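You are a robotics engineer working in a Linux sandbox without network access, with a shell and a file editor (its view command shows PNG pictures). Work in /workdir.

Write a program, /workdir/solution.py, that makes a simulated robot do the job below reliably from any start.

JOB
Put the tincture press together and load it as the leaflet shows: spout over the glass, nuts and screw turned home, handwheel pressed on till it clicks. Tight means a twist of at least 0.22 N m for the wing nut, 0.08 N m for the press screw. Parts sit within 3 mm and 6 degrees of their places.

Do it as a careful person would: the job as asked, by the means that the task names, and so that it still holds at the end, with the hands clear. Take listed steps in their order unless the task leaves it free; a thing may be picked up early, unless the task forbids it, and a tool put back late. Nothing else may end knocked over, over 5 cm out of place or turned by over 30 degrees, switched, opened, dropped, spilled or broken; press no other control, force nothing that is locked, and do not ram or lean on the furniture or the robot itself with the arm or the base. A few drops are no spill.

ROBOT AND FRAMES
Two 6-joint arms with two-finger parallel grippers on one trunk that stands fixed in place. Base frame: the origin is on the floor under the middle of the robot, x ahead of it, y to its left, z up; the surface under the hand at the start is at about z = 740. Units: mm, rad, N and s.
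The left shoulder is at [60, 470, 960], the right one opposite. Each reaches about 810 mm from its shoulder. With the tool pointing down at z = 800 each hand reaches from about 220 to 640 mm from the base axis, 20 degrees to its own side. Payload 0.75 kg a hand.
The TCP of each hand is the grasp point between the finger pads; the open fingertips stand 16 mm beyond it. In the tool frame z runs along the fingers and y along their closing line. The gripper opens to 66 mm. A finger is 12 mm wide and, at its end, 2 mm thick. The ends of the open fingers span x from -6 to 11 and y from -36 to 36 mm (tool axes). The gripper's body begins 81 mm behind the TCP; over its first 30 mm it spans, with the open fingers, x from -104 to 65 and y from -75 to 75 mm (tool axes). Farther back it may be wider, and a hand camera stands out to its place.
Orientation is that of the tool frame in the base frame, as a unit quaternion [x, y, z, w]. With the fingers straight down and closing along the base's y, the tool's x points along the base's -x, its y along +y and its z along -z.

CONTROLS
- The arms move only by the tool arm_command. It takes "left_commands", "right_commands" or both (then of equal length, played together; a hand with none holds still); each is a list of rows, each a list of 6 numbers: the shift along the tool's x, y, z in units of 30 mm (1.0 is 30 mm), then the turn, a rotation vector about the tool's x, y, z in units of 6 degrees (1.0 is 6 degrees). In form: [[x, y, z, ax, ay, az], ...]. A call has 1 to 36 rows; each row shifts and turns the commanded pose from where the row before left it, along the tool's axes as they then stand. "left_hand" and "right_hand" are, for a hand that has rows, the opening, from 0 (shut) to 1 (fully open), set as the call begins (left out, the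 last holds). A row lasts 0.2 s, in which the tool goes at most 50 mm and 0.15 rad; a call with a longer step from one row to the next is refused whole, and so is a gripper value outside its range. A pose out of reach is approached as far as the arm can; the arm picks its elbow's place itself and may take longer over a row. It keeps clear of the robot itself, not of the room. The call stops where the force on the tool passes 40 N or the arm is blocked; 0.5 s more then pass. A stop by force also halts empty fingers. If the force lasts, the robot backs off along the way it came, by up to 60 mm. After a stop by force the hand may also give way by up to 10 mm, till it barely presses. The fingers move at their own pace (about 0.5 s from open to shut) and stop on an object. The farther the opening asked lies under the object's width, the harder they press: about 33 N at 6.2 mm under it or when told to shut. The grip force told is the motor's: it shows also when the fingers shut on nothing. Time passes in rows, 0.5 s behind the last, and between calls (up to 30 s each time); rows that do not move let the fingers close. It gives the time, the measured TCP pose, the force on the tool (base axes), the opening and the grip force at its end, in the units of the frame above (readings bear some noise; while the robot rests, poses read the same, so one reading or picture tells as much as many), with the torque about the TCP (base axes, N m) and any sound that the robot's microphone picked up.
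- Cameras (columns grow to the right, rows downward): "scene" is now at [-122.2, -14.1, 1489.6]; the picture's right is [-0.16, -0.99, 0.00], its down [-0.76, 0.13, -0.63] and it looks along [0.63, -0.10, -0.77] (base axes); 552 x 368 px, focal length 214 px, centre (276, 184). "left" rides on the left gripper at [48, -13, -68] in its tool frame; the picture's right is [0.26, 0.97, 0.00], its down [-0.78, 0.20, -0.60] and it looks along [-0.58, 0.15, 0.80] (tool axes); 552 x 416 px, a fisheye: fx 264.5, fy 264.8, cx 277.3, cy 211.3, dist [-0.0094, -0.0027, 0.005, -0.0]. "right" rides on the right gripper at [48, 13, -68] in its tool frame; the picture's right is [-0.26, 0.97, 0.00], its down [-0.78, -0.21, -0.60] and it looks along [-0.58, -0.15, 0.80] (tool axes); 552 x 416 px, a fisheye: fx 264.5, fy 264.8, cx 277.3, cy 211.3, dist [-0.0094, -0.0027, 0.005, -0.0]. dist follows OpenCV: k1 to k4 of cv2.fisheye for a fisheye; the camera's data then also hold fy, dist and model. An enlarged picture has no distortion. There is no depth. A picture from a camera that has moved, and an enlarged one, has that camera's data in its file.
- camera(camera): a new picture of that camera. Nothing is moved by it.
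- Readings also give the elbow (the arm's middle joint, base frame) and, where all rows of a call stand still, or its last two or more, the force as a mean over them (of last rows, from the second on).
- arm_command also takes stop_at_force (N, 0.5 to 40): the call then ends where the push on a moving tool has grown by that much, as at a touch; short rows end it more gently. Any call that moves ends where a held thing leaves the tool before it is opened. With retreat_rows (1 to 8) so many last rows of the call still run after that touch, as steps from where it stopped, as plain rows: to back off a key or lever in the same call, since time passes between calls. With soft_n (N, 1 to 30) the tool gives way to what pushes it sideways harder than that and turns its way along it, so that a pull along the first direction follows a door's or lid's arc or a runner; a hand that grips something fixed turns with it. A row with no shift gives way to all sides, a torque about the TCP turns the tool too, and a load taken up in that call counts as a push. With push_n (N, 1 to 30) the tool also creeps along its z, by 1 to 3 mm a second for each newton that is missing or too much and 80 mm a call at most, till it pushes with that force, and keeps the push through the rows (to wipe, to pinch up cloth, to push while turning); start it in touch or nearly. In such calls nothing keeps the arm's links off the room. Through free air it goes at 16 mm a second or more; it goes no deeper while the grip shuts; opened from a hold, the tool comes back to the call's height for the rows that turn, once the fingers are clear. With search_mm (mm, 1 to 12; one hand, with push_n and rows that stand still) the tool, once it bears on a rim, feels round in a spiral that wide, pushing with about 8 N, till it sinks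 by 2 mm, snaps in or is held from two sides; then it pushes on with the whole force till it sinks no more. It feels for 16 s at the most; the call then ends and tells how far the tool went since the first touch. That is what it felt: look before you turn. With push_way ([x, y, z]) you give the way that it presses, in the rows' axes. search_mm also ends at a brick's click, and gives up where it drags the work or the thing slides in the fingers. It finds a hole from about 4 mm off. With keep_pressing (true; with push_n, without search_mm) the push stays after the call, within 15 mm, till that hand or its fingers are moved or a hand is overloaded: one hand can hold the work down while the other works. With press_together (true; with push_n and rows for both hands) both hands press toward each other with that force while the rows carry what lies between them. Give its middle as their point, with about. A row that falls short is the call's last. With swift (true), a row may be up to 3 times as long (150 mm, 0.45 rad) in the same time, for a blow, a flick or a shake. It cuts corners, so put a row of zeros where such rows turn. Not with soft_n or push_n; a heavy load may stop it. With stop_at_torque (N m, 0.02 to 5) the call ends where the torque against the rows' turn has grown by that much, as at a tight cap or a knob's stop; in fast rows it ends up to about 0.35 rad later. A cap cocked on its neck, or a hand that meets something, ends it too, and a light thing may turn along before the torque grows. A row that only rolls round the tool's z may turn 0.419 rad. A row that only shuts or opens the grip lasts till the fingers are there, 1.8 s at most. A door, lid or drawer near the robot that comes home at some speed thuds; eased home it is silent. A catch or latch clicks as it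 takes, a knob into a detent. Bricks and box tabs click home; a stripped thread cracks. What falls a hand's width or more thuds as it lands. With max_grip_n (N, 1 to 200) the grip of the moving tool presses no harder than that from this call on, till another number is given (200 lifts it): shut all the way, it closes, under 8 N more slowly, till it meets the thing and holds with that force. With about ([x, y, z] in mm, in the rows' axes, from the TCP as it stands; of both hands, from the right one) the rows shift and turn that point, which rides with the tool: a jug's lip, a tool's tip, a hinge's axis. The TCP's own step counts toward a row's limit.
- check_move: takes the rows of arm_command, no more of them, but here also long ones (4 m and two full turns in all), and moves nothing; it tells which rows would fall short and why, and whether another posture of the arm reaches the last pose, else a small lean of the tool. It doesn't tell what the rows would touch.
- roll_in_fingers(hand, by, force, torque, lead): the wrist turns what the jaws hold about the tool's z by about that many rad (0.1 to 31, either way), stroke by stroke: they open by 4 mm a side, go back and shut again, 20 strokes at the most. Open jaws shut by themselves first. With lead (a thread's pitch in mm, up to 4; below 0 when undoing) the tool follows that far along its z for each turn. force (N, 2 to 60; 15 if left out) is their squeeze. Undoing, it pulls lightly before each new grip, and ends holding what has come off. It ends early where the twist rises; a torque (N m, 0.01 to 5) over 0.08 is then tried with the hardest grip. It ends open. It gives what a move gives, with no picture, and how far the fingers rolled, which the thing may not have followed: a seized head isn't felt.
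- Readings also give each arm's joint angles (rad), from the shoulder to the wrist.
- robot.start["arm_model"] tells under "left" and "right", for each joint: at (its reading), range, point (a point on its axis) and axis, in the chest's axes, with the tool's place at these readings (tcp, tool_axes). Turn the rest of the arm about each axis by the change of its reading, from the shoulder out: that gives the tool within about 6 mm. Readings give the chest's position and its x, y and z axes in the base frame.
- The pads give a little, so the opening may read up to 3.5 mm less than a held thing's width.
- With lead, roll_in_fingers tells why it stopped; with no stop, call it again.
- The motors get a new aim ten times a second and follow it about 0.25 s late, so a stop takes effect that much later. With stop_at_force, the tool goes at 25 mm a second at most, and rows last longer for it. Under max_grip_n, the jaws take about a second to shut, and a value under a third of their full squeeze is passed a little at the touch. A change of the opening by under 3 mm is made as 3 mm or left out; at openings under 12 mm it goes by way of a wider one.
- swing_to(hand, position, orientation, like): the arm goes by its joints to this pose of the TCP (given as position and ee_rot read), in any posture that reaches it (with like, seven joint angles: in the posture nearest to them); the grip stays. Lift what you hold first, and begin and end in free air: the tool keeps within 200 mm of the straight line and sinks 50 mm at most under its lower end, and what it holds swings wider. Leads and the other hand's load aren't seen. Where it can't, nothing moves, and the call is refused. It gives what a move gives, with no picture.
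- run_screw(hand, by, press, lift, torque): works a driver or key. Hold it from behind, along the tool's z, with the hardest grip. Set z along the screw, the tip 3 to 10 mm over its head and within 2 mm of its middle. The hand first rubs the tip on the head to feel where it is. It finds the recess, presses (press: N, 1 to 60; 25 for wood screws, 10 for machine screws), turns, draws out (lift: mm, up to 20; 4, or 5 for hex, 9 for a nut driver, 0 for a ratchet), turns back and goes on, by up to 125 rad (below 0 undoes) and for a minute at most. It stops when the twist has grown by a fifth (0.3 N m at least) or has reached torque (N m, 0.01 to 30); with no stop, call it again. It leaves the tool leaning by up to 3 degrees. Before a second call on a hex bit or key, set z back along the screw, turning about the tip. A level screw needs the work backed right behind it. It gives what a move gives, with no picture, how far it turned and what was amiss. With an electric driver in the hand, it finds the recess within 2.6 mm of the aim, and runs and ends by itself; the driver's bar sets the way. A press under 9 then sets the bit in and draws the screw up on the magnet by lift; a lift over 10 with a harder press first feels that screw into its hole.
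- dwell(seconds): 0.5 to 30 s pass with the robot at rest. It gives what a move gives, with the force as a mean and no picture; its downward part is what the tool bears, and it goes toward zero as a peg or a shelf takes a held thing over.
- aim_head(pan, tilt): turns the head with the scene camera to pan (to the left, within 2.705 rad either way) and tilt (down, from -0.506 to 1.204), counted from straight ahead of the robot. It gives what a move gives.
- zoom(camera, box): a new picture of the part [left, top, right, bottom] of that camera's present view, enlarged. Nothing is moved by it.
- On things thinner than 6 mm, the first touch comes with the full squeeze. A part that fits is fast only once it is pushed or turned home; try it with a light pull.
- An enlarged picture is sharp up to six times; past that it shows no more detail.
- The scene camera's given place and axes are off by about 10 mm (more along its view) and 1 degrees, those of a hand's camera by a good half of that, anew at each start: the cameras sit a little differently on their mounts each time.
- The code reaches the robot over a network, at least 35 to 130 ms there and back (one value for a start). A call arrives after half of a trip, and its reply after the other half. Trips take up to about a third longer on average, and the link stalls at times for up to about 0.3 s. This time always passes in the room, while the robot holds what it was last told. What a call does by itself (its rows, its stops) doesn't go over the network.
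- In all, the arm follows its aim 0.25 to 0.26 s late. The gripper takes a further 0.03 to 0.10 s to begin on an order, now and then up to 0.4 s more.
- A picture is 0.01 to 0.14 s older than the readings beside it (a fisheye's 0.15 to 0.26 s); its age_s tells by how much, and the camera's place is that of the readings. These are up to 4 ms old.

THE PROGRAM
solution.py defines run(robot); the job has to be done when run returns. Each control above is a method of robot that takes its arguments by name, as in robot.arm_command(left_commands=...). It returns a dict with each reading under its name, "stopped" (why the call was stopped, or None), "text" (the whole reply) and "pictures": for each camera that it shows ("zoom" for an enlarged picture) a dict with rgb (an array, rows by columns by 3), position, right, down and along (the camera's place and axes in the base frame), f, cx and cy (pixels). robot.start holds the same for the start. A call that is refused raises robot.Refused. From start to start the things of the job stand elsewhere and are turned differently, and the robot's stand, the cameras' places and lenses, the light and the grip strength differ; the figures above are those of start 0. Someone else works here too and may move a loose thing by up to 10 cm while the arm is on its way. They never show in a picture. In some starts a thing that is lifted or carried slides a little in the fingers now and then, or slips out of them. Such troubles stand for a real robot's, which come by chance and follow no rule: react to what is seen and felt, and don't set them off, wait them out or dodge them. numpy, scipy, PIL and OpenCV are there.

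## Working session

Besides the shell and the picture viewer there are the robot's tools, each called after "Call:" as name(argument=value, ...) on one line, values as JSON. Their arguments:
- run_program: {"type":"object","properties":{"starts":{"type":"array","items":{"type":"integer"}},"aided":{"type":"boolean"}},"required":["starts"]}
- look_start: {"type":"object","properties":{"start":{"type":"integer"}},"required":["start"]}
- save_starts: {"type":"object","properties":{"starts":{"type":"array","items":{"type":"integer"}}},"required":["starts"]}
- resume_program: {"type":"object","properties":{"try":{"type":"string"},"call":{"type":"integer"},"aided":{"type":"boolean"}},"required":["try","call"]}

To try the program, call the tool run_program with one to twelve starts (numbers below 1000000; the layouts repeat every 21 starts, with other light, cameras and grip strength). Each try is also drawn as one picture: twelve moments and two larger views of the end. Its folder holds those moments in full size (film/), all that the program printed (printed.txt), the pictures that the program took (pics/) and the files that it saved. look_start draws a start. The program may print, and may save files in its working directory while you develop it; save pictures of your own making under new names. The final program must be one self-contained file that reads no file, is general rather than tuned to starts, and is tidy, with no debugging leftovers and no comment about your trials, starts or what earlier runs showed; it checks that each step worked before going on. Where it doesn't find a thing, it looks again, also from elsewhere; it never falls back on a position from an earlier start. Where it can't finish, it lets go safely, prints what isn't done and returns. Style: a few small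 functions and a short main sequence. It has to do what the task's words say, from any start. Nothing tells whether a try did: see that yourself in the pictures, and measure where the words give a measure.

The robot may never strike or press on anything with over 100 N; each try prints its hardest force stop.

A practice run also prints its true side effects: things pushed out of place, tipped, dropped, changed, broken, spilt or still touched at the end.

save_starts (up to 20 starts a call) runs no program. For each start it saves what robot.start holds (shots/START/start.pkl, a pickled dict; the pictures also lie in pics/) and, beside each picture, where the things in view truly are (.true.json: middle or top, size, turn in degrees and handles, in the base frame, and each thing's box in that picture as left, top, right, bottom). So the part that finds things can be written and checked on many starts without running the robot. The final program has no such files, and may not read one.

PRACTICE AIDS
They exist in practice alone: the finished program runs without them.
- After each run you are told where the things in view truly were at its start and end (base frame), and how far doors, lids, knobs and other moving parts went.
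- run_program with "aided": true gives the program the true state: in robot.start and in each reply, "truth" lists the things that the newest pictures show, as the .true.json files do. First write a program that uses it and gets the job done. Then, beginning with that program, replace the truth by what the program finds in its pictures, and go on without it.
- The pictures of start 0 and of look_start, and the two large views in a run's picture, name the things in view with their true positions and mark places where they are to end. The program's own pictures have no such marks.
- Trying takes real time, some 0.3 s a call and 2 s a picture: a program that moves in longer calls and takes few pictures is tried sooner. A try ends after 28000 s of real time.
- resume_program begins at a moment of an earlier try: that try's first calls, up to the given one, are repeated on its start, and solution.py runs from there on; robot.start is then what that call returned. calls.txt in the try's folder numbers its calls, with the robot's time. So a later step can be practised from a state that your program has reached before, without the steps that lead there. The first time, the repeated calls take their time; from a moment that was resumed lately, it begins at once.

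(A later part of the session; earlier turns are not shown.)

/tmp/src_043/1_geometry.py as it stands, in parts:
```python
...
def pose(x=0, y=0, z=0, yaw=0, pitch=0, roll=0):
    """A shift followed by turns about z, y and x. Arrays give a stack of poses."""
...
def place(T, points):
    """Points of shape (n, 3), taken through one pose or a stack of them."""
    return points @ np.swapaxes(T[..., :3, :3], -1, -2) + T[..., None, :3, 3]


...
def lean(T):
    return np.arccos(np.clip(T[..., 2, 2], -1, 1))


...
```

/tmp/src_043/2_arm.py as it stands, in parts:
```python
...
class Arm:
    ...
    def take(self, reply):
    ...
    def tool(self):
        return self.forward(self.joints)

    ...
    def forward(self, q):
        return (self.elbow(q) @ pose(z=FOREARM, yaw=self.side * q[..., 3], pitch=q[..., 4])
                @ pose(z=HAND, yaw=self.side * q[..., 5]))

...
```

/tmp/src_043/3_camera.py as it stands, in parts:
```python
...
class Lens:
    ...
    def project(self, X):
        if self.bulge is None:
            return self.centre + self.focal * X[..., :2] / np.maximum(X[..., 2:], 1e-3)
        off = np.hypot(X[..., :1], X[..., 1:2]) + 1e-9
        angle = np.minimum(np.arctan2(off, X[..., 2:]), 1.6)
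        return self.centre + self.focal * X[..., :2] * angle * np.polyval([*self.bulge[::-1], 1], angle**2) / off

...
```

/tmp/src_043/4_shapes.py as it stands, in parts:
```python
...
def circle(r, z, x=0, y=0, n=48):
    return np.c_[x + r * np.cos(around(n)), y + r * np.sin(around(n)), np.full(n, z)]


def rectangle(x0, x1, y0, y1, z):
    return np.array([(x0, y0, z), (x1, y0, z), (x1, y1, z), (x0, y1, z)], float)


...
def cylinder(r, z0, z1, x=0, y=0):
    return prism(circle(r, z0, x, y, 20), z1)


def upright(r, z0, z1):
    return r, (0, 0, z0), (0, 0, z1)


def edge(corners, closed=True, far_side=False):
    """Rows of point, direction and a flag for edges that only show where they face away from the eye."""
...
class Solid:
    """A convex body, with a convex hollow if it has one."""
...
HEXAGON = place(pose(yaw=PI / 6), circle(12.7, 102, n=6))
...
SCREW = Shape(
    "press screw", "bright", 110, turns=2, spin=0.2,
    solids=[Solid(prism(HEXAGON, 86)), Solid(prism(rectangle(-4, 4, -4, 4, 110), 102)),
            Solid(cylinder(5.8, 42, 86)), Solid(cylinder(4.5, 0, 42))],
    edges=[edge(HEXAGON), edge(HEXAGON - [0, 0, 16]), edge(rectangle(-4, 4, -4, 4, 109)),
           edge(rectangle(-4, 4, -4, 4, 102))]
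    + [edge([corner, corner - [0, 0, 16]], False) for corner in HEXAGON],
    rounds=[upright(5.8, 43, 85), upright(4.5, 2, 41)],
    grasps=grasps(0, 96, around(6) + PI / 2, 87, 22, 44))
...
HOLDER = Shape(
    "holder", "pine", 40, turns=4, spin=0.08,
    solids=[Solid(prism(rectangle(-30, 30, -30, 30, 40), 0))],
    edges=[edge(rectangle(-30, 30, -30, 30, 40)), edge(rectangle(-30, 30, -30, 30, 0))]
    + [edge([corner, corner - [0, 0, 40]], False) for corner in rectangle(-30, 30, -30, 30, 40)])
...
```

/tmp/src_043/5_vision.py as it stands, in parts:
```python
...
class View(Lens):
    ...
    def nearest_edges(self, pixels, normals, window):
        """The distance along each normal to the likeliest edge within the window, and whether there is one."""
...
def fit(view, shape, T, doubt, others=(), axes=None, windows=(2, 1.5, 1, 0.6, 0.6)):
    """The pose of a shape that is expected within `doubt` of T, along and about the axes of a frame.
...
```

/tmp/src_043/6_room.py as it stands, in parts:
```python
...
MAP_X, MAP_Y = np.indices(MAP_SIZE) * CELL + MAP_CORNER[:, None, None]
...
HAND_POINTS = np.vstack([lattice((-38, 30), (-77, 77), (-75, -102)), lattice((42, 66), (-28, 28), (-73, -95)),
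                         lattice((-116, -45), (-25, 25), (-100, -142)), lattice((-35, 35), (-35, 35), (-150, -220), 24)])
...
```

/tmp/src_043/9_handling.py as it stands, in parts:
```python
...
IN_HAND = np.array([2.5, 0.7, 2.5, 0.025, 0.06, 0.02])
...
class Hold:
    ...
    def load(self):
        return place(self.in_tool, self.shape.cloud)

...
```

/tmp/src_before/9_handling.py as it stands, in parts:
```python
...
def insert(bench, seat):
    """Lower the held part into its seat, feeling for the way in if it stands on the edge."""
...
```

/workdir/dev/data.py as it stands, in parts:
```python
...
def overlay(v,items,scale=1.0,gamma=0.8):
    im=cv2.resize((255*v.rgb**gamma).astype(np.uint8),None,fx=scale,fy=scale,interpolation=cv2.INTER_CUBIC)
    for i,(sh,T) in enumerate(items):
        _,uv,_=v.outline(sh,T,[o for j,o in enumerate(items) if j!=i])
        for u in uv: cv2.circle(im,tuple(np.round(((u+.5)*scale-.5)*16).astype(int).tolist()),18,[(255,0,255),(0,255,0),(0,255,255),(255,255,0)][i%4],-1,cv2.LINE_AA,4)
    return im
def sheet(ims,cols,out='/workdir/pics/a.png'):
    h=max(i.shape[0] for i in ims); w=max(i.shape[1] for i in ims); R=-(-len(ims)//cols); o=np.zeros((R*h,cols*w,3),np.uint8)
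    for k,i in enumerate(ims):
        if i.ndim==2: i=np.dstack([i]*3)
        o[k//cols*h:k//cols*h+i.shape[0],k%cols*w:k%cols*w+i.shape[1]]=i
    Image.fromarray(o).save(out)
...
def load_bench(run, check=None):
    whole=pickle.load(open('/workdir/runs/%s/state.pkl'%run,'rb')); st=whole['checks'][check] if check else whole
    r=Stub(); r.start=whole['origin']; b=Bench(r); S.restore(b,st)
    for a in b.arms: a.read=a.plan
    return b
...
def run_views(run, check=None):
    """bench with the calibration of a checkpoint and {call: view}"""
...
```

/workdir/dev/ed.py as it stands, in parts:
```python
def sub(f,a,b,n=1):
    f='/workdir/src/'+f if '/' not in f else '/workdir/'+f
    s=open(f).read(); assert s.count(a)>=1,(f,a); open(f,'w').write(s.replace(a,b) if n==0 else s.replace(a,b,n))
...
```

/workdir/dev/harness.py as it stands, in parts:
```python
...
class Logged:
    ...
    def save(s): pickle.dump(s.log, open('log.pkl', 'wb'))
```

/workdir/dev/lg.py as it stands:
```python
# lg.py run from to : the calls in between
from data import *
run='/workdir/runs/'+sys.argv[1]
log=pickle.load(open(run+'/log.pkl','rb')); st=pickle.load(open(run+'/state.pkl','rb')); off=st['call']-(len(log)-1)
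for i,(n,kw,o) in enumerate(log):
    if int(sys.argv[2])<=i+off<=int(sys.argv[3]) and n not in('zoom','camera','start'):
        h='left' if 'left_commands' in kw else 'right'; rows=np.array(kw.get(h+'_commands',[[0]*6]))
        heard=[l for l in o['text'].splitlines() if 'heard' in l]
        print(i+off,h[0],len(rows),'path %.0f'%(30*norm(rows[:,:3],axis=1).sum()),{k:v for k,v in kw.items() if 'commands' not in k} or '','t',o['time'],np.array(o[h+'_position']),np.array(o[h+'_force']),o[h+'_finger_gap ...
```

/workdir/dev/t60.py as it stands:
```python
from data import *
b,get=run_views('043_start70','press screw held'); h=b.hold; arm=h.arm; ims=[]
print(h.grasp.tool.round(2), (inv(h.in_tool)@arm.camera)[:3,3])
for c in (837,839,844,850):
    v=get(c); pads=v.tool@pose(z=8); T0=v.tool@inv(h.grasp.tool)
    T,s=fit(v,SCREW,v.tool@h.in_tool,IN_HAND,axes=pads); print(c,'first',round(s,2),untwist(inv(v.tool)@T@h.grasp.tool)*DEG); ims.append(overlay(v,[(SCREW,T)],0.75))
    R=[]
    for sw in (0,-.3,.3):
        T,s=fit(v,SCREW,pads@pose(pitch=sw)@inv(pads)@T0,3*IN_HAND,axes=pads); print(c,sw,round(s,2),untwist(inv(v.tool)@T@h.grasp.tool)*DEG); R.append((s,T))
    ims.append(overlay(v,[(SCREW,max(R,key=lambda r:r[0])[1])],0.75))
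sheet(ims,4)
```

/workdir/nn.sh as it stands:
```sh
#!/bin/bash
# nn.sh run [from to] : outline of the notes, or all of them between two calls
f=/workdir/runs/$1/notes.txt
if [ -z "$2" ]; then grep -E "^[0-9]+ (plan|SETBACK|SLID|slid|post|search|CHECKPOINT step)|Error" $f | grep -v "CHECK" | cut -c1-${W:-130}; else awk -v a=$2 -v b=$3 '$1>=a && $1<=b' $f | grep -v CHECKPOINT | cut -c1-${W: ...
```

View /workdir/pics/a.png

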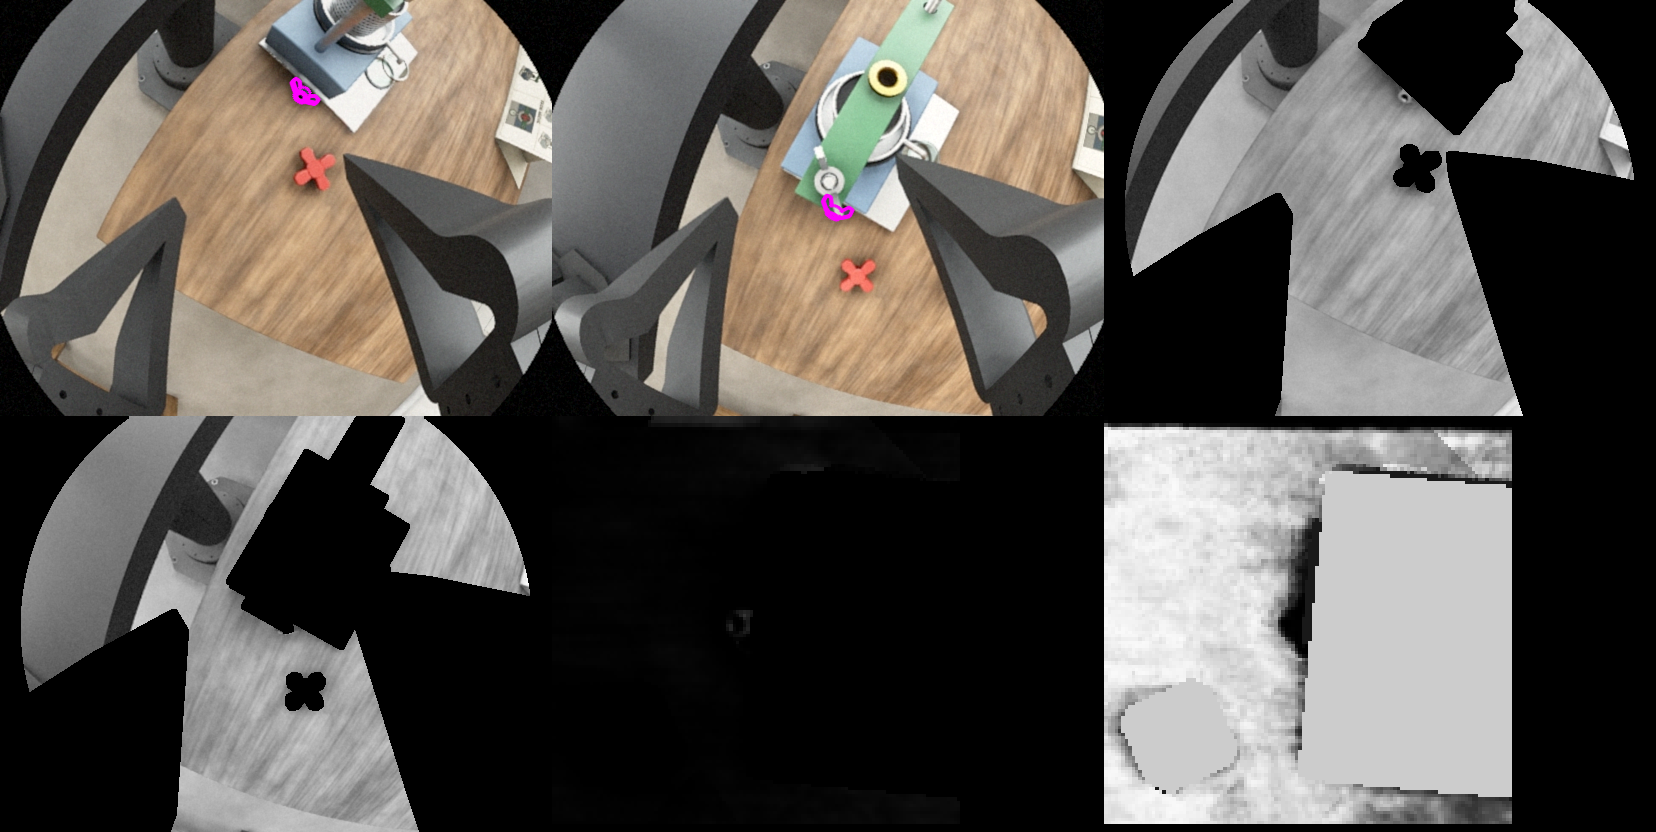

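View /workdir/pics/b.png

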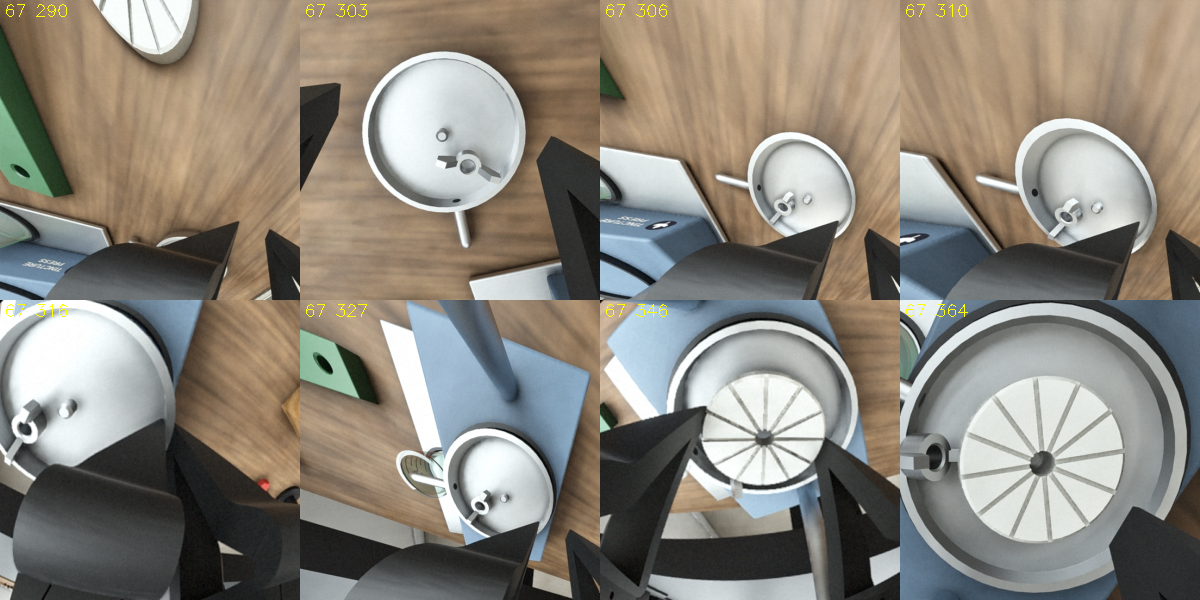

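```bash
cd /workdir; ./nn.sh 043_start67 346 374; echo; grep -h "SITS disc" runs/04*/notes.txt | awk '{gsub(/[][]/," "); if ($4<30) print}' | awk '!s[$0]++' | cut -c1-60 | paste - - - | head -30; ./nn.sh 043_start68 70 90; cd dev; Q=1 python3 lg.py 043_start68 80 90
```

```text
346 measure base left 0.89 [ 0.1  0.   0.1 -0.  -0.1  0. ] 
346 off [-0.1 -1.4 -0.5 -4.3 -1.3 -0.1]
351 hand disc 0.73 gap 56.8 [ 0.3 -0.   0.5  0.6 -5.8  0.8]
352 measure base left 0.81 [ 0.1 -0.1  0.  -0.  -0.  -0. ] 
352 off [ 0.  -0.7  0.5 -1.  -0.8  0.3]
353 depth 3.6 [ 2.  -1.2  9.2] [ 1.9 -0.1  6.5]
354 search [-0.3 -1.2  4.4] [11.1 -6.7  4. ] : [-2.3, 0.6, -4.6]
355 depth -2.5 [-0.5  0.3  3.4] [ 2.1  4.3 13.5]
356 search [ 2.5 -0.9  3.3] [ 6.7 -3.4  5.5] : [2.2, -1.6, -0.4]
360 measure base left 0.86 [-0.3  0.1  0.2 -0.1  0.   0. ] 
361 measure disc left 0.55 [ 3.1 -0.5  1.8 -0.3 -0.1  0. ] 
361 SITS disc [3.3 5.1 1.4 0. ] 5.1
363 measure base left 0.86 [ 0.5 -0.5 -0.8 -0.  -0.3  0. ] 
364 measure disc left 0.55 [-0.2  0.5 -2.1 -0.   0.   0. ] 
364 measure disc left 0.64 [-0.1  0.2 -0.8 -0.1 -0.   0. ] 
364 SITS disc [3.6 2.1 1.5 0. ] 2.1
364 SETBACK the disc did not go into its place
369 SITS disc [3.6 2.1 1.5 0. ] 2.1
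372 measure base right 0.91 [-0.2 -0.3 -0.3 -0.3  0.5 -0.1] 
373 measure disc right 0.59 [-1.1 -0.  -0.4 -0.  -0.  -0. ] 
373 measure disc right 0.59 [-0.  -0.  -0.2  0.  -0.  -0. ] 
373 SITS disc [3.  1.4 1.6 0. ] 1.4
373 SITS sleeve [368.7  58.5   0.3   0. ] -62.5
373 plan sleeve left [259.6 450.7] goal [356.   94.7 800.1] cost 3+5+0 tilt 0.25

404 SITS disc   0.8 -0.6  0.2  0.   -0.6	497 SITS disc   1.1 -0.3  0.3  0.   -0.3	344 SITS disc   0.9 -1.2  0.3  0.   -1.2
332 SITS disc   1.5 -0.8  0.3  0.   -0.8	472 SITS disc   0.8 -0.4  0.2  0.   -0.4	468 SITS disc   1.2 -0.9  0.2  0.   -0.9
310 SITS disc   0.5 -0.4  0.1  0.   -0.4	438 SITS disc   2.4 -1.1  3.2  0.   -1.1	360 SITS disc   0.6 -0.7  0.3  0.   -0.7
365 SITS disc   1.9 -0.6  0.1  0.   -0.6	427 SITS disc   0.9 -1.6  0.2  0.   -2.4	391 SITS disc   0.9 -1.   0.2  0.   -1.0
485 SITS disc   0.6 -1.1  0.2  0.   -1.1	430 SITS disc   1.3 -1.8  0.4  0.   -2.2	455 SITS disc   1.  -0.6  0.2  0.   -0.6
402 SITS disc   0.8 -0.3  0.5  0.   -0.3	336 SITS disc   1.7 -0.7  0.2  0.   -0.7	397 SITS disc   1.  -1.4  0.5  0.   -1.4
465 SITS disc   1.3 -1.9  0.4  0.   -2.1	445 SITS disc   1.2 -0.6  0.2  0.   -0.6	249 SITS disc   1.7 -0.1  0.4  0.   -0.1
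365 SITS disc   1.3 -0.4  0.3  0.   -0.4	374 SITS disc   0.9 -0.7  0.2  0.   -0.7	365 SITS disc   0.1 -0.6  0.2  0.   -0.6
361 SITS disc  3.3 5.1 1.4 0.   5.1	364 SITS disc  3.6 2.1 1.5 0.   2.1	369 SITS disc  3.6 2.1 1.5 0.   2.1
373 SITS disc  3.  1.4 1.6 0.   1.4	378 SITS disc   0.9 -1.4  0.2  0.   -1.4	330 SITS disc   1.6 -1.4  0.2  0.   -1.4
444 SITS disc   1.1 -0.5  0.2  0.   -0.5	465 SITS disc   0.9 -1.9  0.4  0.   -1.9	
70 measure handwheel right 0.71 [-3.4  3.4 -2.2 -0.1 -0.1 -2.2] 
70 measure handwheel right 0.71 [ 0.  -0.1 -0.7 -0.1 -0.2 -0. ] 
72 measure glass right 0.20 [-0.   0.8  0.7  0.   0.1  0. ] 
74 measure glass right 0.15 [ 4.5  5.7 -0.6 -0.  -0.1  0. ] 
80 measure glass right 0.28 [ 4.5 -3.1  0.1  0.1 -0.2  0. ] 
82 measure glass right 0.09 [-10.4  -1.8  -0.2   0.    0.1   0. ] 
84 SETBACK the left arm was stopped: stopped in row 16 (left hand): the force on the tool passed its limit at 40 N (the readings are from after the st
88 measure glass right 0.10 [-13.1  -1.5   0.2   0.    0.1   0. ] 
81 r 18 path 100  t 280.9 [ 224.6 -479.6 1084.2] [-3.2  1.3 -4.2] 66.0 [-0.29 -0.43  1.97  0.21  1.95  0.42] 
83 r 11 path 65  t 284.1 [ 279.2 -466.5 1078.2] [ 2.  -1.3  3.4] 66.0 [-0.04 -0.44  1.94  0.06  1.67 -0.12] 
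84 l 22 path 35  t 287.8 [ 295.6  470.  1078.9] [ 1.2  0.1 -1.3] 66.0 [-0.23 -0.51  2.02  0.27  1.51  1.05] stopped in row 16 (left hand): the force on the tool passed its limit at 40 N (the reading
85 l 3 path 0 {'max_grip_n': 200, 'left_hand': 1.0} t 289.0 [ 295.5  470.1 1078.8] [ 0.7 -0.3 -2.1] 66.0 [-0.23 -0.51  2.02  0.27  1.51  1.05] 
86 r 3 path 0 {'max_grip_n': 200, 'right_hand': 1.0} t 290.2 [ 278.9 -466.7 1077.7] [ 1.3 -0.3 -0.5] 66.0 [-0.04 -0.44  1.94  0.06  1.67 -0.12] 
87 r 24 path 234  t 296.0 [ 188.2 -403.5  955.3] [ 1.5 -0.5  2.5] 66.0 [ 0.77 -0.3   2.35 -0.21  1.6  -1.3 ] 
89 r 11 path 268  t 299.6 [ 253.4 -541.1 1063.3] [-0.6  0.7 -3.3] 66.0 [-0.05 -0.43  2.02 -0.31  1.71 -1.73] 
```

```bash
cd /workdir/dev; python3 - <<'E'
from data import *
L=pickle.load(open('/workdir/runs/043_start68/log.pkl','rb'))
n,kw,o=L[84]; print(np.array(kw['left_commands']).round(2)); print(o['text'][:1200])
for i in range(60,84):
    if 'left_commands' in L[i][1]: print(i,L[i][2]['left_position'],L[i][2]['left_joint angles'])
print(L[83][2]['left_position'],L[83][2]['left_joint angles'])
E
cd ..; ./nn.sh 043_start68 88 125; grep -h "force stops [1-9]" -r runs/*/result* 2>/dev/null | head; ls runs/043_start68 runs/043_start68/film; grep -l "passed its limit" runs/0[34]*/notes.txt
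```

```text
[[ 0.03 -0.11 -0.    0.15 -0.02 -0.46]
 [ 0.04  0.05  0.02  0.19 -0.   -1.11]
 [ 0.03  0.06  0.02  0.19  0.01 -1.11]
 [ 0.02  0.05  0.02  0.19  0.02 -1.11]
 [ 0.02  0.06  0.01  0.19  0.03 -1.11]
 [ 0.01  0.06  0.01  0.19  0.05 -1.11]
 [ 0.    0.05  0.    0.18  0.06 -1.11]
 [-0.01  0.05  0.    0.18  0.07 -1.11]
 [-0.01  0.05 -0.01  0.18  0.08 -1.11]
 [-0.02  0.04 -0.01  0.17  0.09 -1.11]
 [-0.03  0.04 -0.01  0.17  0.11 -1.11]
 [-0.03  0.03 -0.01  0.16  0.12 -1.11]
 [-0.03  0.02 -0.01  0.15  0.13 -1.11]
 [-0.03  0.02 -0.02  0.14  0.14 -1.11]
 [-0.04  0.01 -0.02  0.13  0.15 -1.11]
 [-0.04  0.   -0.02  0.13  0.16 -1.11]
 [-0.03 -0.01 -0.03  0.11  0.17 -1.11]
 [-0.04 -0.01 -0.03  0.1   0.18 -1.11]
 [-0.03 -0.02 -0.03  0.09  0.19 -1.11]
 [-0.02 -0.02 -0.03  0.06  0.15 -0.83]
 [-0.05 -0.    0.09  0.01  0.02 -0.03]
 [ 0.    0.    0.    0.    0.    0.  ]]
time: 287.8
left_position: [295.6, 470.0, 1078.9]
left_ee_rot: [-0.592, 0.792, -0.149, 0.001]
left_force: [1.2, 0.1, -1.3]
left_torque: [-0.12, 0.1, -0.21]
left_finger_gap: 66.0
left_grasp_force: 0.2
left_joint angles: [-0.23, -0.508, 0.0, 2.018, 0.274, 1.511, 1.052]
left_elbow: [-31.2, 449.0, 1251.0]
right_position: [279.0, -466.6, 1077.7]
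right_ee_rot: [-0.042, 0.999, 0.031, -0.013]
right_force: [0.9, -1.1, 0.8]
right_torque: [0.03, 0.04, 0.02]
right_finger_gap: 66.0
right_grasp_force: 0.1
right_joint angles: [-0.038, -0.442, 0.0, 1.944, 0.059, 1.67, -0.119]
right_elbow: [-14.2, -467.1, 1257.0]
left joints allow a turn about the tool's z of: [4.014, -1.92]
chest position: [0.1, 0.1, 959.9]
chest axes: [[1.0, 0.0002, -0.0001], [-0.0002, 1.0, 0.0], [0.0001, 0.0, 1.0]]
head pan, tilt: [-0.22, 0.995]
stops so far: 1, the hardest at 40 N
stopped in row 16 (left hand): the force on the tool passed its limit at 40 N (the readings are from after the stop); the commanded pose is now the measured one
[295.1, 470.6, 1077.8] [0.007, -0.445, 0.0, 1.946, -0.012, 1.585, 0.03]
88 measure glass right 0.10 [-13.1  -1.5   0.2   0.    0.1   0. ] 
94 measure glass right 0.08 [ 4.  -7.3  0.2  0.1 -0.1  0. ] 
97 measure glass left 0.01 [-0.3 -0.5 -0.   0.  -0.   0. ] 
117 measure glass left 0.81 [-0.  11.9  2.2  0.4 -0.1  0. ] 
117 measure glass left 0.83 [ 0.1  0.1 -0.   0.1 -0.1  0. ] 
119 measure wing nut left 0.45 [  14.7   -5.2   19.3  -54.6 -129.6  -72.3] [43.  42.9 42.2 40.3 39.8]
runs/043_start68:
calls.txt
film
film.png
log.pkl
notes.txt
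pics
printed.txt
solution.py
state.pkl

runs/043_start68/film:
00_0s.png
01_57s.png
02_107s.png
03_241s.png
04_344s.png
05_506s.png
06_716s.png
07_979s.png
08_1280s.png
09_1589s.png
10_1867s.png
11_2174s.png
runs/043_start68/notes.txt
```

```bash
cd /workdir; python3 -c "
from PIL import Image
import glob
f=sorted(glob.glob('runs/043_start68/film/*.png')); ims=[Image.open(x) for x in (f[0],f[3],f[4])]+[Image.open('runs/043_start68/pics/000_left.png')]
o=Image.new('RGB',(1104,790))
for k,i in enumerate(ims): o.paste(i,(k%2*552,k//2*370))
o.save('pics/a.png')"; sed -n 84,86p runs/043_start68/calls.txt | cut -c1-200; ./nn.sh 043_start68 40 72 | cut -c1-100; ./nn.sh 043_start68 119 175 | cut -c1-100
```

```text
84 287.8 s arm_command
85 289.0 s arm_command
86 290.2 s arm_command
45 sight [88.9 94.  94.4 89.5 93.4 87.3 85.2 88.4 86.  87.2]
45 sight [89.5 94.4 94.2 89.5 93.4 87.7 85.9 88.6 87.4 86.9]
45 sight [88.9 94.4 94.9 89.5 93.4 87.5 86.1 88.8 86.9 87. ]
48 measure wing nut left 0.38 [   9.8   10.8   25.9   -6.3 -154.2   43.4] [37.3 34.5 33.  32.3 32. ]
50 measure disc left 0.92 [ 0.9  1.7  1.8 -0.   0.   0. ] 
50 measure disc left 0.94 [-0.  -0.   0.1 -0.   0.1  0. ] 
52 measure bundle left 0.90 [-0.2  2.9  1.7  0.   0.1  0. ] 
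52 measure bundle left 0.88 [-0.2  0.   0.8  0.   0.1  0. ] 
55 measure sleeve left 0.91 [-1.1 -0.7  1.3 -0.  -0.   0. ] 
55 measure sleeve left 0.88 [-0.  -0.   0.1 -0.   0.   0. ] 
57 measure pan left 0.92 [ 1.  -0.9  2.9  0.   0.   1.1] 
57 measure pan left 0.90 [ 0.   0.   0.1  0.  -0.  -0. ] 
60 measure plate right 0.83 [-0.   0.5 -5.   0.  -0.2  0. ] 
60 measure plate right 0.83 [ 0.1 -0.  -0.4  0.  -0.1 -0. ] 
62 measure wing nut right 0.80 [-6.  -1.4  1.7  0.  12.2  0.3] [68.2 34.3 33.1 28.3 26.9]
62 measure wing nut right 0.81 [ 0.  -0.3  0.  -0.1  0.   0.8] 
64 measure holder right 0.86 [-0.5 11.1 -3.  -0.2  0.   0.9] 
64 measure holder right 0.89 [ 0.  -0.1 -0.4 -0.1 -0.1 -0. ] 
66 measure press screw right 0.62 [-1.7 11.5 -1.5 -0.5 -0.1  0.8] [60.9 58.  41.4 41.4 34. ]
66 measure press screw right 0.70 [ 0.1 -0.6 -0.9 -0.3 -0.1  0.3] 
68 measure crossbar right 0.76 [ 0.5  0.6 -2.  -0.2  0.1 -1.1] 
68 measure crossbar right 0.74 [ 0.1 -0.  -0.9 -0.2 -0.  -0.1] 
70 measure handwheel right 0.71 [-3.4  3.4 -2.2 -0.1 -0.1 -2.2] 
70 measure handwheel right 0.71 [ 0.  -0.1 -0.7 -0.1 -0.2 -0. ] 
72 measure glass right 0.20 [-0.   0.8  0.7  0.   0.1  0. ] 
119 measure wing nut left 0.45 [  14.7   -5.2   19.3  -54.6 -129.6  -72.3] [43.  42.9 42.2 40.3 39.8
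126 measure wing nut right 0.41 [ -14.5  -17.1    0.4   -1.4 -156.4  -88. ] [33.5 31.8 31.2 30.9 30.
130 measure wing nut left 0.30 [  1.9   8.8  12.8 120.5   2.    6.7] [29.9 29.3 26.3 25.  24.4]
149 measure wing nut right 0.81 [-0.1  0.6  0.   0.6  1.  -3.5] [78.6 59.3 55.4 25.7 25.3]
149 measure wing nut right 0.78 [ 0.  -0.   0.   0.3 -0.3 -0.2] 
149 slide 191 ('r', '46+11', [-240.0, -107.0]) [ 335.3 -126. ] turn 77 short -29
149 plan glass left [306.1 402.1]  [256.  48. 740.] cost 45+10+28 tilt 0.81
153 measure glass left 0.86 [-0.2 -1.3 -1.5 -0.1  0.1 -0. ] 
156 measure glass left 0.81 [-0.  -0.   0.4 -0.1 -0.1  0. ] 
157 at [ 0.4 -1.6 -1.1  0.3 -0.1 -0.2] [-1.6  2.2  3.9]
160 hand glass 0.76 gap 39.7 [-1.5  0.4  1.7 -0.1  0.4 -0.2]
163 hand glass 0.79 gap 39.7 [-1.2  0.1  1.3 -0.1  0.2 -0.3]
169 measure glass left 0.78 [-0.8 -0.5  0.3  0.3 -0.2  0. ] 
169 plan glass right [256.6  46.6] goal [ 404. -272.  740.] cost 0+0+3 tilt 0.01
173 measure glass right 0.84 [-3.6  4.1 -4.1 -1.2  0.8  0. ] 
```

View /workdir/pics/a.png

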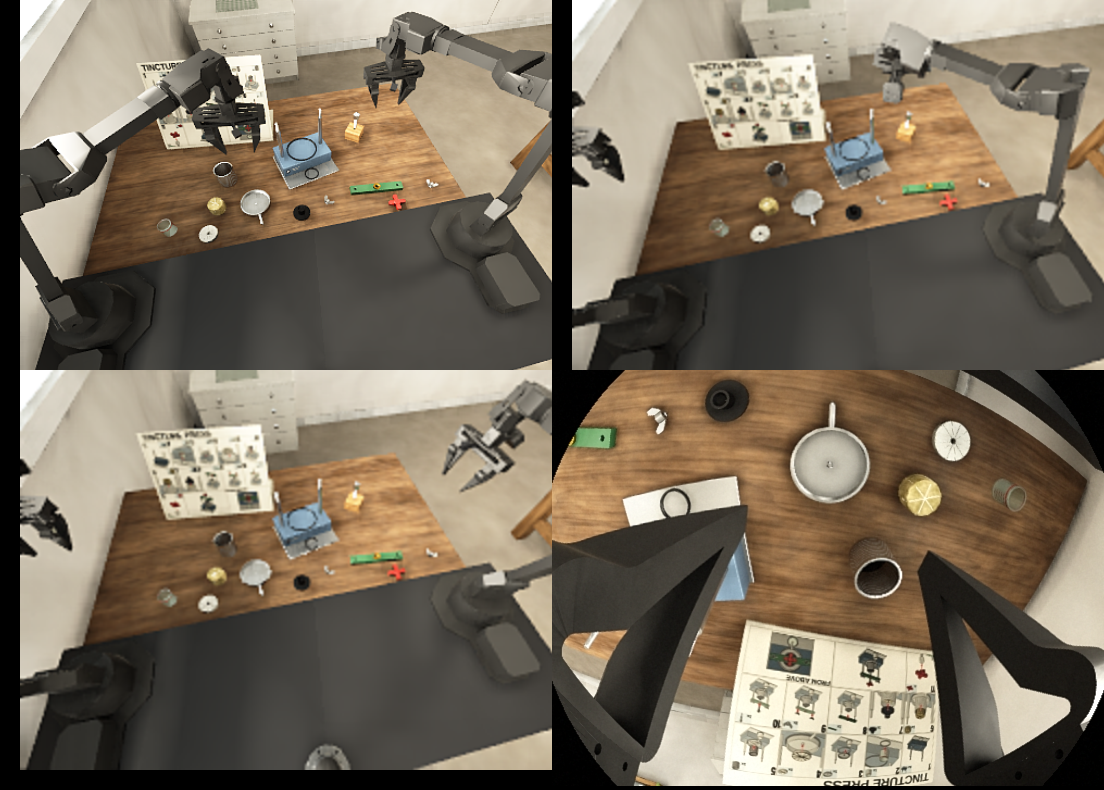

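```bash
cd /workdir/dev; python3 - <<'E'
from data import *
b=load_bench('043_start68'); a=b.arms[0]
q=np.array([-0.23,-0.508,2.018,0.274,1.511,1.052])+a.offsets
P=place(a.forward(q),HAND_POINTS); print('hand max y',P[P[:,1].argmax()])
seen=set()
for d in sorted(glob.glob('/workdir/runs/04[0-9]_start*')):
    run=os.path.basename(d); s=int(run.split('start')[1])%21
    if s in seen: continue
    seen.add(s); b=load_bench(run,'surveyed'); m=b.inside>0; st=b.beyond<=0
    L=pickle.load(open(d+'/log.pkl','rb')); my=[0,0]
    for n,kw,o in L:
        if 'left_position' in o:
            for k,arm in enumerate(b.arms):
                arm.take(o); my[k]=max(my[k],(place(arm.tool,HAND_POINTS)[:,1]*-arm.side).max())
    near=m&(MAP_X<330)
    print(s,run,'table y %.0f %.0f x %.0f'%(MAP_Y[near].min(),MAP_Y[near].max(),MAP_X[m].min()),'stretch y %.0f %.0f'%(MAP_Y[st].min(),MAP_Y[st].max()),'hand reached %.0f %.0f'%(-my[1],my[0]))
E
```

```text
hand max y [ 283.81  620.88 1187.61]
0 040_start42 table y -548 686 x 204 stretch y -368 390 hand reached -582 551
2 040_start44 table y -456 782 x 252 stretch y -392 446 hand reached -586 551
4 040_start46 table y -448 786 x 200 stretch y -272 550 hand reached -581 611
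5 040_start47 table y -592 642 x 196 stretch y -512 422 hand reached -607 555
7 040_start49 table y -396 762 x 260 stretch y -264 534 hand reached -579 584
10 040_start52 table y -552 670 x 204 stretch y -440 518 hand reached -586 551
11 040_start53 table y -596 638 x 196 stretch y -448 326 hand reached -605 628
12 040_start54 table y -544 686 x 248 stretch y -504 430 hand reached -610 553
16 040_start58 table y -544 686 x 256 stretch y -336 446 hand reached -610 592
17 040_start59 table y -544 690 x 200 stretch y -360 406 hand reached -577 552
1 042_start43 table y -496 734 x 168 stretch y -392 470 hand reached -580 609
3 042_start45 table y -496 310 x 172 stretch y -336 294 hand reached -581 633
6 042_start48 table y -496 726 x 168 stretch y -288 510 hand reached -583 634
8 042_start50 table y -548 630 x 252 stretch y -400 486 hand reached -579 550
9 042_start51 table y -548 614 x 252 stretch y -440 438 hand reached -580 552
13 042_start55 table y -400 838 x 244 stretch y -256 526 hand reached -581 597
15 042_start57 table y -600 634 x 200 stretch y -528 414 hand reached -604 559
18 042_start60 table y -496 658 x 192 stretch y -424 454 hand reached -577 601
20 042_start62 table y -548 686 x 200 stretch y -448 430 hand reached -582 627
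14 043_start56 table y -244 838 x 200 stretch y -120 710 hand reached -579 734
19 043_start61 table y -544 690 x 248 stretch y -440 470 hand reached -577 604
```

```bash
cd /workdir/dev; cat > t62.py <<'E'
from data import *
ims=[]
for run,k in (('043_start70',2),('042_start48',2),('043_start100',2),('043_start63',2),('043_start69',2),('043_start68',2),('043_start56',2),('043_start61',2)):
    b,get=run_views(run,'press screw held'); h=b.hold
    N=[int(l.split()[0]) for l in open('/workdir/runs/%s/notes.txt'%run) if ' hand press screw' in l]
    v=get(N[min(k,len(N)-1)]); T=v.tool@h.in_tool; T,s=fit(v,SCREW,T,IN_HAND*[1,1,1,1,0,1],axes=v.tool@pose(z=8))
    P=[v.project(place(inv(v.pose)@T,c)) for c in (circle(4.5,0,n=24),circle(5.8,42,n=24),circle(12.7,86,n=6))]
    lo=np.vstack(P[:2]).min(0); hi=np.vstack(P[:2]).max(0); c=(lo+hi)/2; r=max((hi-lo).max()/2+14,30); sc=380/(2*r)
    M=np.array([[sc,0,190-sc*c[0]],[0,sc,190-sc*c[1]]]); im=cv2.warpAffine((255*v.rgb**.8).astype(np.uint8),M,(380,380),flags=cv2.INTER_CUBIC)
    for p in np.vstack(P[:2]): cv2.circle(im,tuple((M@[*p,1]).round().astype(int).tolist()),1,(255,0,255),-1)
    cv2.putText(im,'%s %.2f'%(run[9:],np.arcsin(h.grasp.tool[2,0])),(4,16),0,.55,(255,255,0),1); ims.append(im)
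sheet(ims,4)
E
python3 t62.py
```

```text
(no output)
```

View /workdir/pics/a.png

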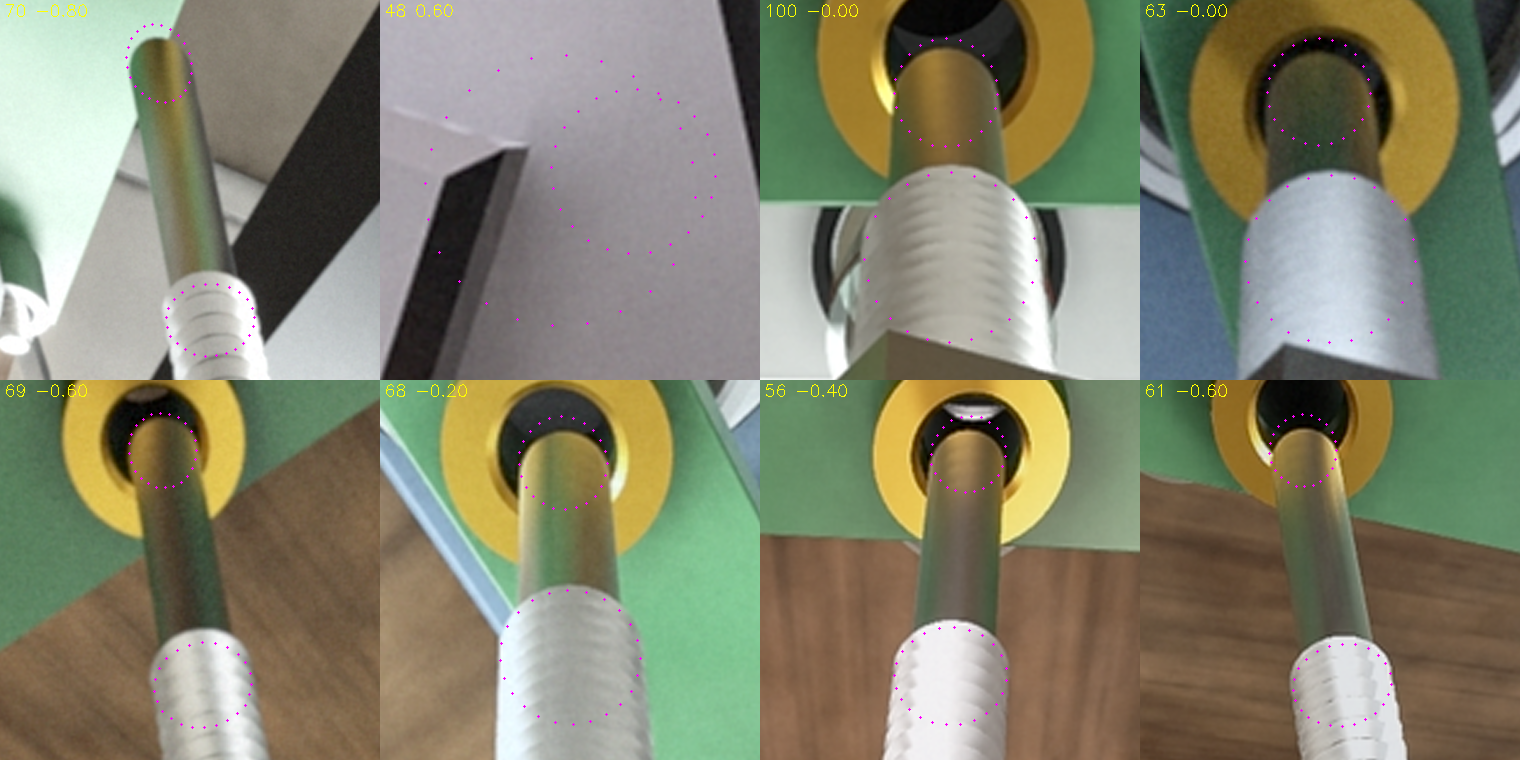

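```bash
cd /workdir/dev; cat > t63.py <<'E'
from data import *
rows=[]
for d in sorted(glob.glob('/workdir/runs/04[0-9]_start*')):
    run=os.path.basename(d); w=pickle.load(open(d+'/state.pkl','rb'))
    if 'press screw held' not in w['checks']: continue
    b,get=run_views(run,'press screw held'); h=b.hold
    tilt=np.arcsin(h.grasp.tool[2,0])
    if tilt>0.3: continue
    c0=w['checks']['press screw held']['call']
    N=[int(l.split()[0]) for l in open(d+'/notes.txt') if ' hand press screw' in l and int(l.split()[0])>=c0]
    v=get(N[min(2,len(N)-1)]); T=v.tool@h.in_tool; T,s=fit(v,SCREW,T,IN_HAND*[1,1,1,1,0,1],axes=v.tool@pose(z=8))
    eye=(inv(T)@v.pose)[:3,3]; a0=np.arctan2(eye[1],eye[0]); out=[]
    for r,z in ((4.5,3.5),(5.8,41)):
        a=a0+np.linspace(-.7,.7,7); P=np.c_[r*np.cos(a),r*np.sin(a),np.full(7,z)]; pr=lambda P: v.project(place(inv(v.pose)@T,P))
        px=pr(P); run_=pr(P+0.1*np.c_[-np.sin(a),np.cos(a),0*a])-px; n=run_[:,::-1]*[1,-1]/norm(run_,axis=1)[:,None]
        rate=np.sum((pr(P+0.1*np.c_[np.cos(a),np.sin(a),0*a])-px)*n,1)/0.1
        offs,found=v.nearest_edges(px,n,2.5*abs(rate).mean()); out.append(np.median((offs/rate)[found]) if found.any() else np.nan)
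    th=np.degrees(np.arctan2(norm(eye[:2]),eye[2])); print(run,'tilt %.1f theta %.0f'%(tilt,th),'radial offsets',np.round(out,2)); rows.append((th,*out))
R=np.array(rows); print(np.nanmedian(R,0),np.nanstd(R,0))
E
python3 t63.py
```

```text
040_start42 tilt -0.0 theta 17 radial offsets [-0.43 -0.19]
040_start44 tilt -0.4 theta 23 radial offsets [1.   0.63]
040_start46 tilt -0.6 theta 33 radial offsets [ 0.15 -0.09]
040_start47 tilt 0.2 theta 9 radial offsets [-0.19  0.14]
040_start52 tilt -0.2 theta 20 radial offsets [0.13 0.07]
040_start53 tilt -0.0 theta 17 radial offsets [-0.83 -0.5 ]
040_start54 tilt -0.0 theta 16 radial offsets [-0.3  -0.06]
042_start45 tilt -0.4 theta 26 radial offsets [0.18 0.39]
042_start51 tilt -0.2 theta 20 radial offsets [-0.42 -0.27]
042_start55 tilt -0.8 theta 38 radial offsets [1.37 0.6 ]
042_start57 tilt -0.0 theta 16 radial offsets [0.17 0.17]
042_start60 tilt -0.0 theta 16 radial offsets [-0.37 -0.15]
042_start62 tilt -0.0 theta 14 radial offsets [-0.62 -0.28]
042_start79 tilt -0.2 theta 21 radial offsets [0.53 0.4 ]
043_start100 tilt -0.0 theta 14 radial offsets [0.05 0.1 ]
043_start56 tilt -0.4 theta 28 radial offsets [0.12 0.08]
043_start61 tilt -0.6 theta 32 radial offsets [0.34 0.14]
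043_start63 tilt -0.0 theta 15 radial offsets [-0.3  -0.11]
043_start68 tilt -0.2 theta 20 radial offsets [-0.17  0.  ]
043_start69 tilt -0.6 theta 31 radial offsets [1.34 0.84]
043_start70 tilt -0.8 theta 34 radial offsets [0.51 0.77]
[20.09  0.12  0.08] [7.74 0.58 0.35]
```

```bash
cd /workdir; python3 - <<'E'
import sys; sys.path.insert(0,'dev')
from ed import *
sub('4_shapes.py','''           edge(rectangle(-4, 4, -4, 4, 102))]
    + [edge([corner, corner - [0, 0, 16]], False) for corner in HEXAGON],''','''           edge(rectangle(-4, 4, -4, 4, 102)), edge(circle(5.8, 40.5)), edge(circle(4.5, 3))]
    + [edge([corner, corner - [0, 0, 16]], False) for corner in HEXAGON],''')
sub('4_shapes.py','Solid(cylinder(5.8, 42, 86)), Solid(cylinder(4.5, 0, 42))','Solid(cylinder(5.8, 40.5, 86)), Solid(cylinder(4.5, 0, 41))')
sub('4_shapes.py','upright(5.8, 43, 85), upright(4.5, 2, 41)','upright(5.8, 41, 85), upright(4.5, 4, 40)')
E
cd dev; python3 t60.py; cat > t64.py <<'E'
from data import *
b,get=run_views('043_start70','press screw held'); h=b.hold; ims=[]
for c in (830,833,837,850):
    v=get(c); T,s=fit(v,HOLDER,b.holder.pose,[6,6,3,.01,.01,.1]); print(c,'holder',round(s,2),T[:3,3],'believed',b.holder.pose[:3,3],'screw origin',h.origin[:3,3])
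    if c>833:
        S_,s=fit(v,SCREW,v.tool@h.in_tool,IN_HAND,axes=v.tool@pose(z=8)); print('  screw tip',S_[:3,3],'lean',np.degrees(lean(S_)))
    else: S_=h.origin
    ims.append(overlay(v,[(HOLDER,T),(SCREW,S_)],0.75))
sheet(ims,4)
E
python3 t64.py
```

```text
[[  0.     1.    -0.     0.  ]
 [  0.7   -0.    -0.72   4.2 ]
 [ -0.72   0.    -0.7  104.96]
 [  0.     0.     0.     1.  ]] [ 16.19  73.19 111.89]
837 first 0.81 [-0.45 -0.06 -0.04  0.93  0.46 -0.7 ]
837 0 0.8 [-0.38 -0.01 -0.17  0.92  0.36 -0.76]
837 -0.3 0.78 [-0.32  0.02 -0.28  0.95  0.26 -0.76]
837 0.3 0.81 [-0.55 -0.08  0.14  0.78  0.64 -0.85]
839 first 0.72 [ 0.44  0.08 -1.23  1.71 -0.45  0.32]
839 0 0.76 [ 0.77  0.21 -1.75  1.89 -0.84  0.42]
839 -0.3 0.43 [  1.55  -0.53  -0.2    6.84 -17.63  -0.01]
839 0.3 0.53 [-3.24 -1.14  6.62 -3.52  4.79 -3.84]
844 first 0.69 [-0.39 -0.11  0.13  0.91  0.58 -0.37]
844 0 0.69 [-0.27  0.02 -0.09  0.7   0.47 -0.67]
844 -0.3 0.69 [-0.3   0.01 -0.04  0.66  0.49 -0.71]
844 0.3 0.68 [-0.37 -0.04  0.09  0.7   0.57 -0.63]
850 first 0.69 [-0.26 -0.08 -0.46  0.59  0.56 -0.36]
850 0 0.69 [-0.24 -0.05 -0.5   0.53  0.54 -0.45]
850 -0.3 0.69 [-0.21 -0.04 -0.55  0.58  0.5  -0.4 ]
850 0.3 0.69 [-0.26 -0.06 -0.48  0.54  0.55 -0.44]
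830 holder 0.76 [ 638.44 -108.81  738.72] believed [ 637.73 -105.3   737.45] screw origin [ 638.74 -109.52  745.76]
833 holder 0.81 [ 638.41 -108.93  738.27] believed [ 637.73 -105.3   737.45] screw origin [ 638.74 -109.52  745.76]
837 holder 0.72 [ 635.66 -109.58  738.74] believed [ 637.73 -105.3   737.45] screw origin [ 638.74 -109.52  745.76]
  screw tip [ 635.58 -110.64  787.64] lean 1.6856415718002866
850 holder 0.52 [ 635.27 -110.4   737.96] believed [ 637.73 -105.3   737.45] screw origin [ 638.74 -109.52  745.76]
  screw tip [ 645.16 -111.03  796.51] lean 7.769415502592728
```

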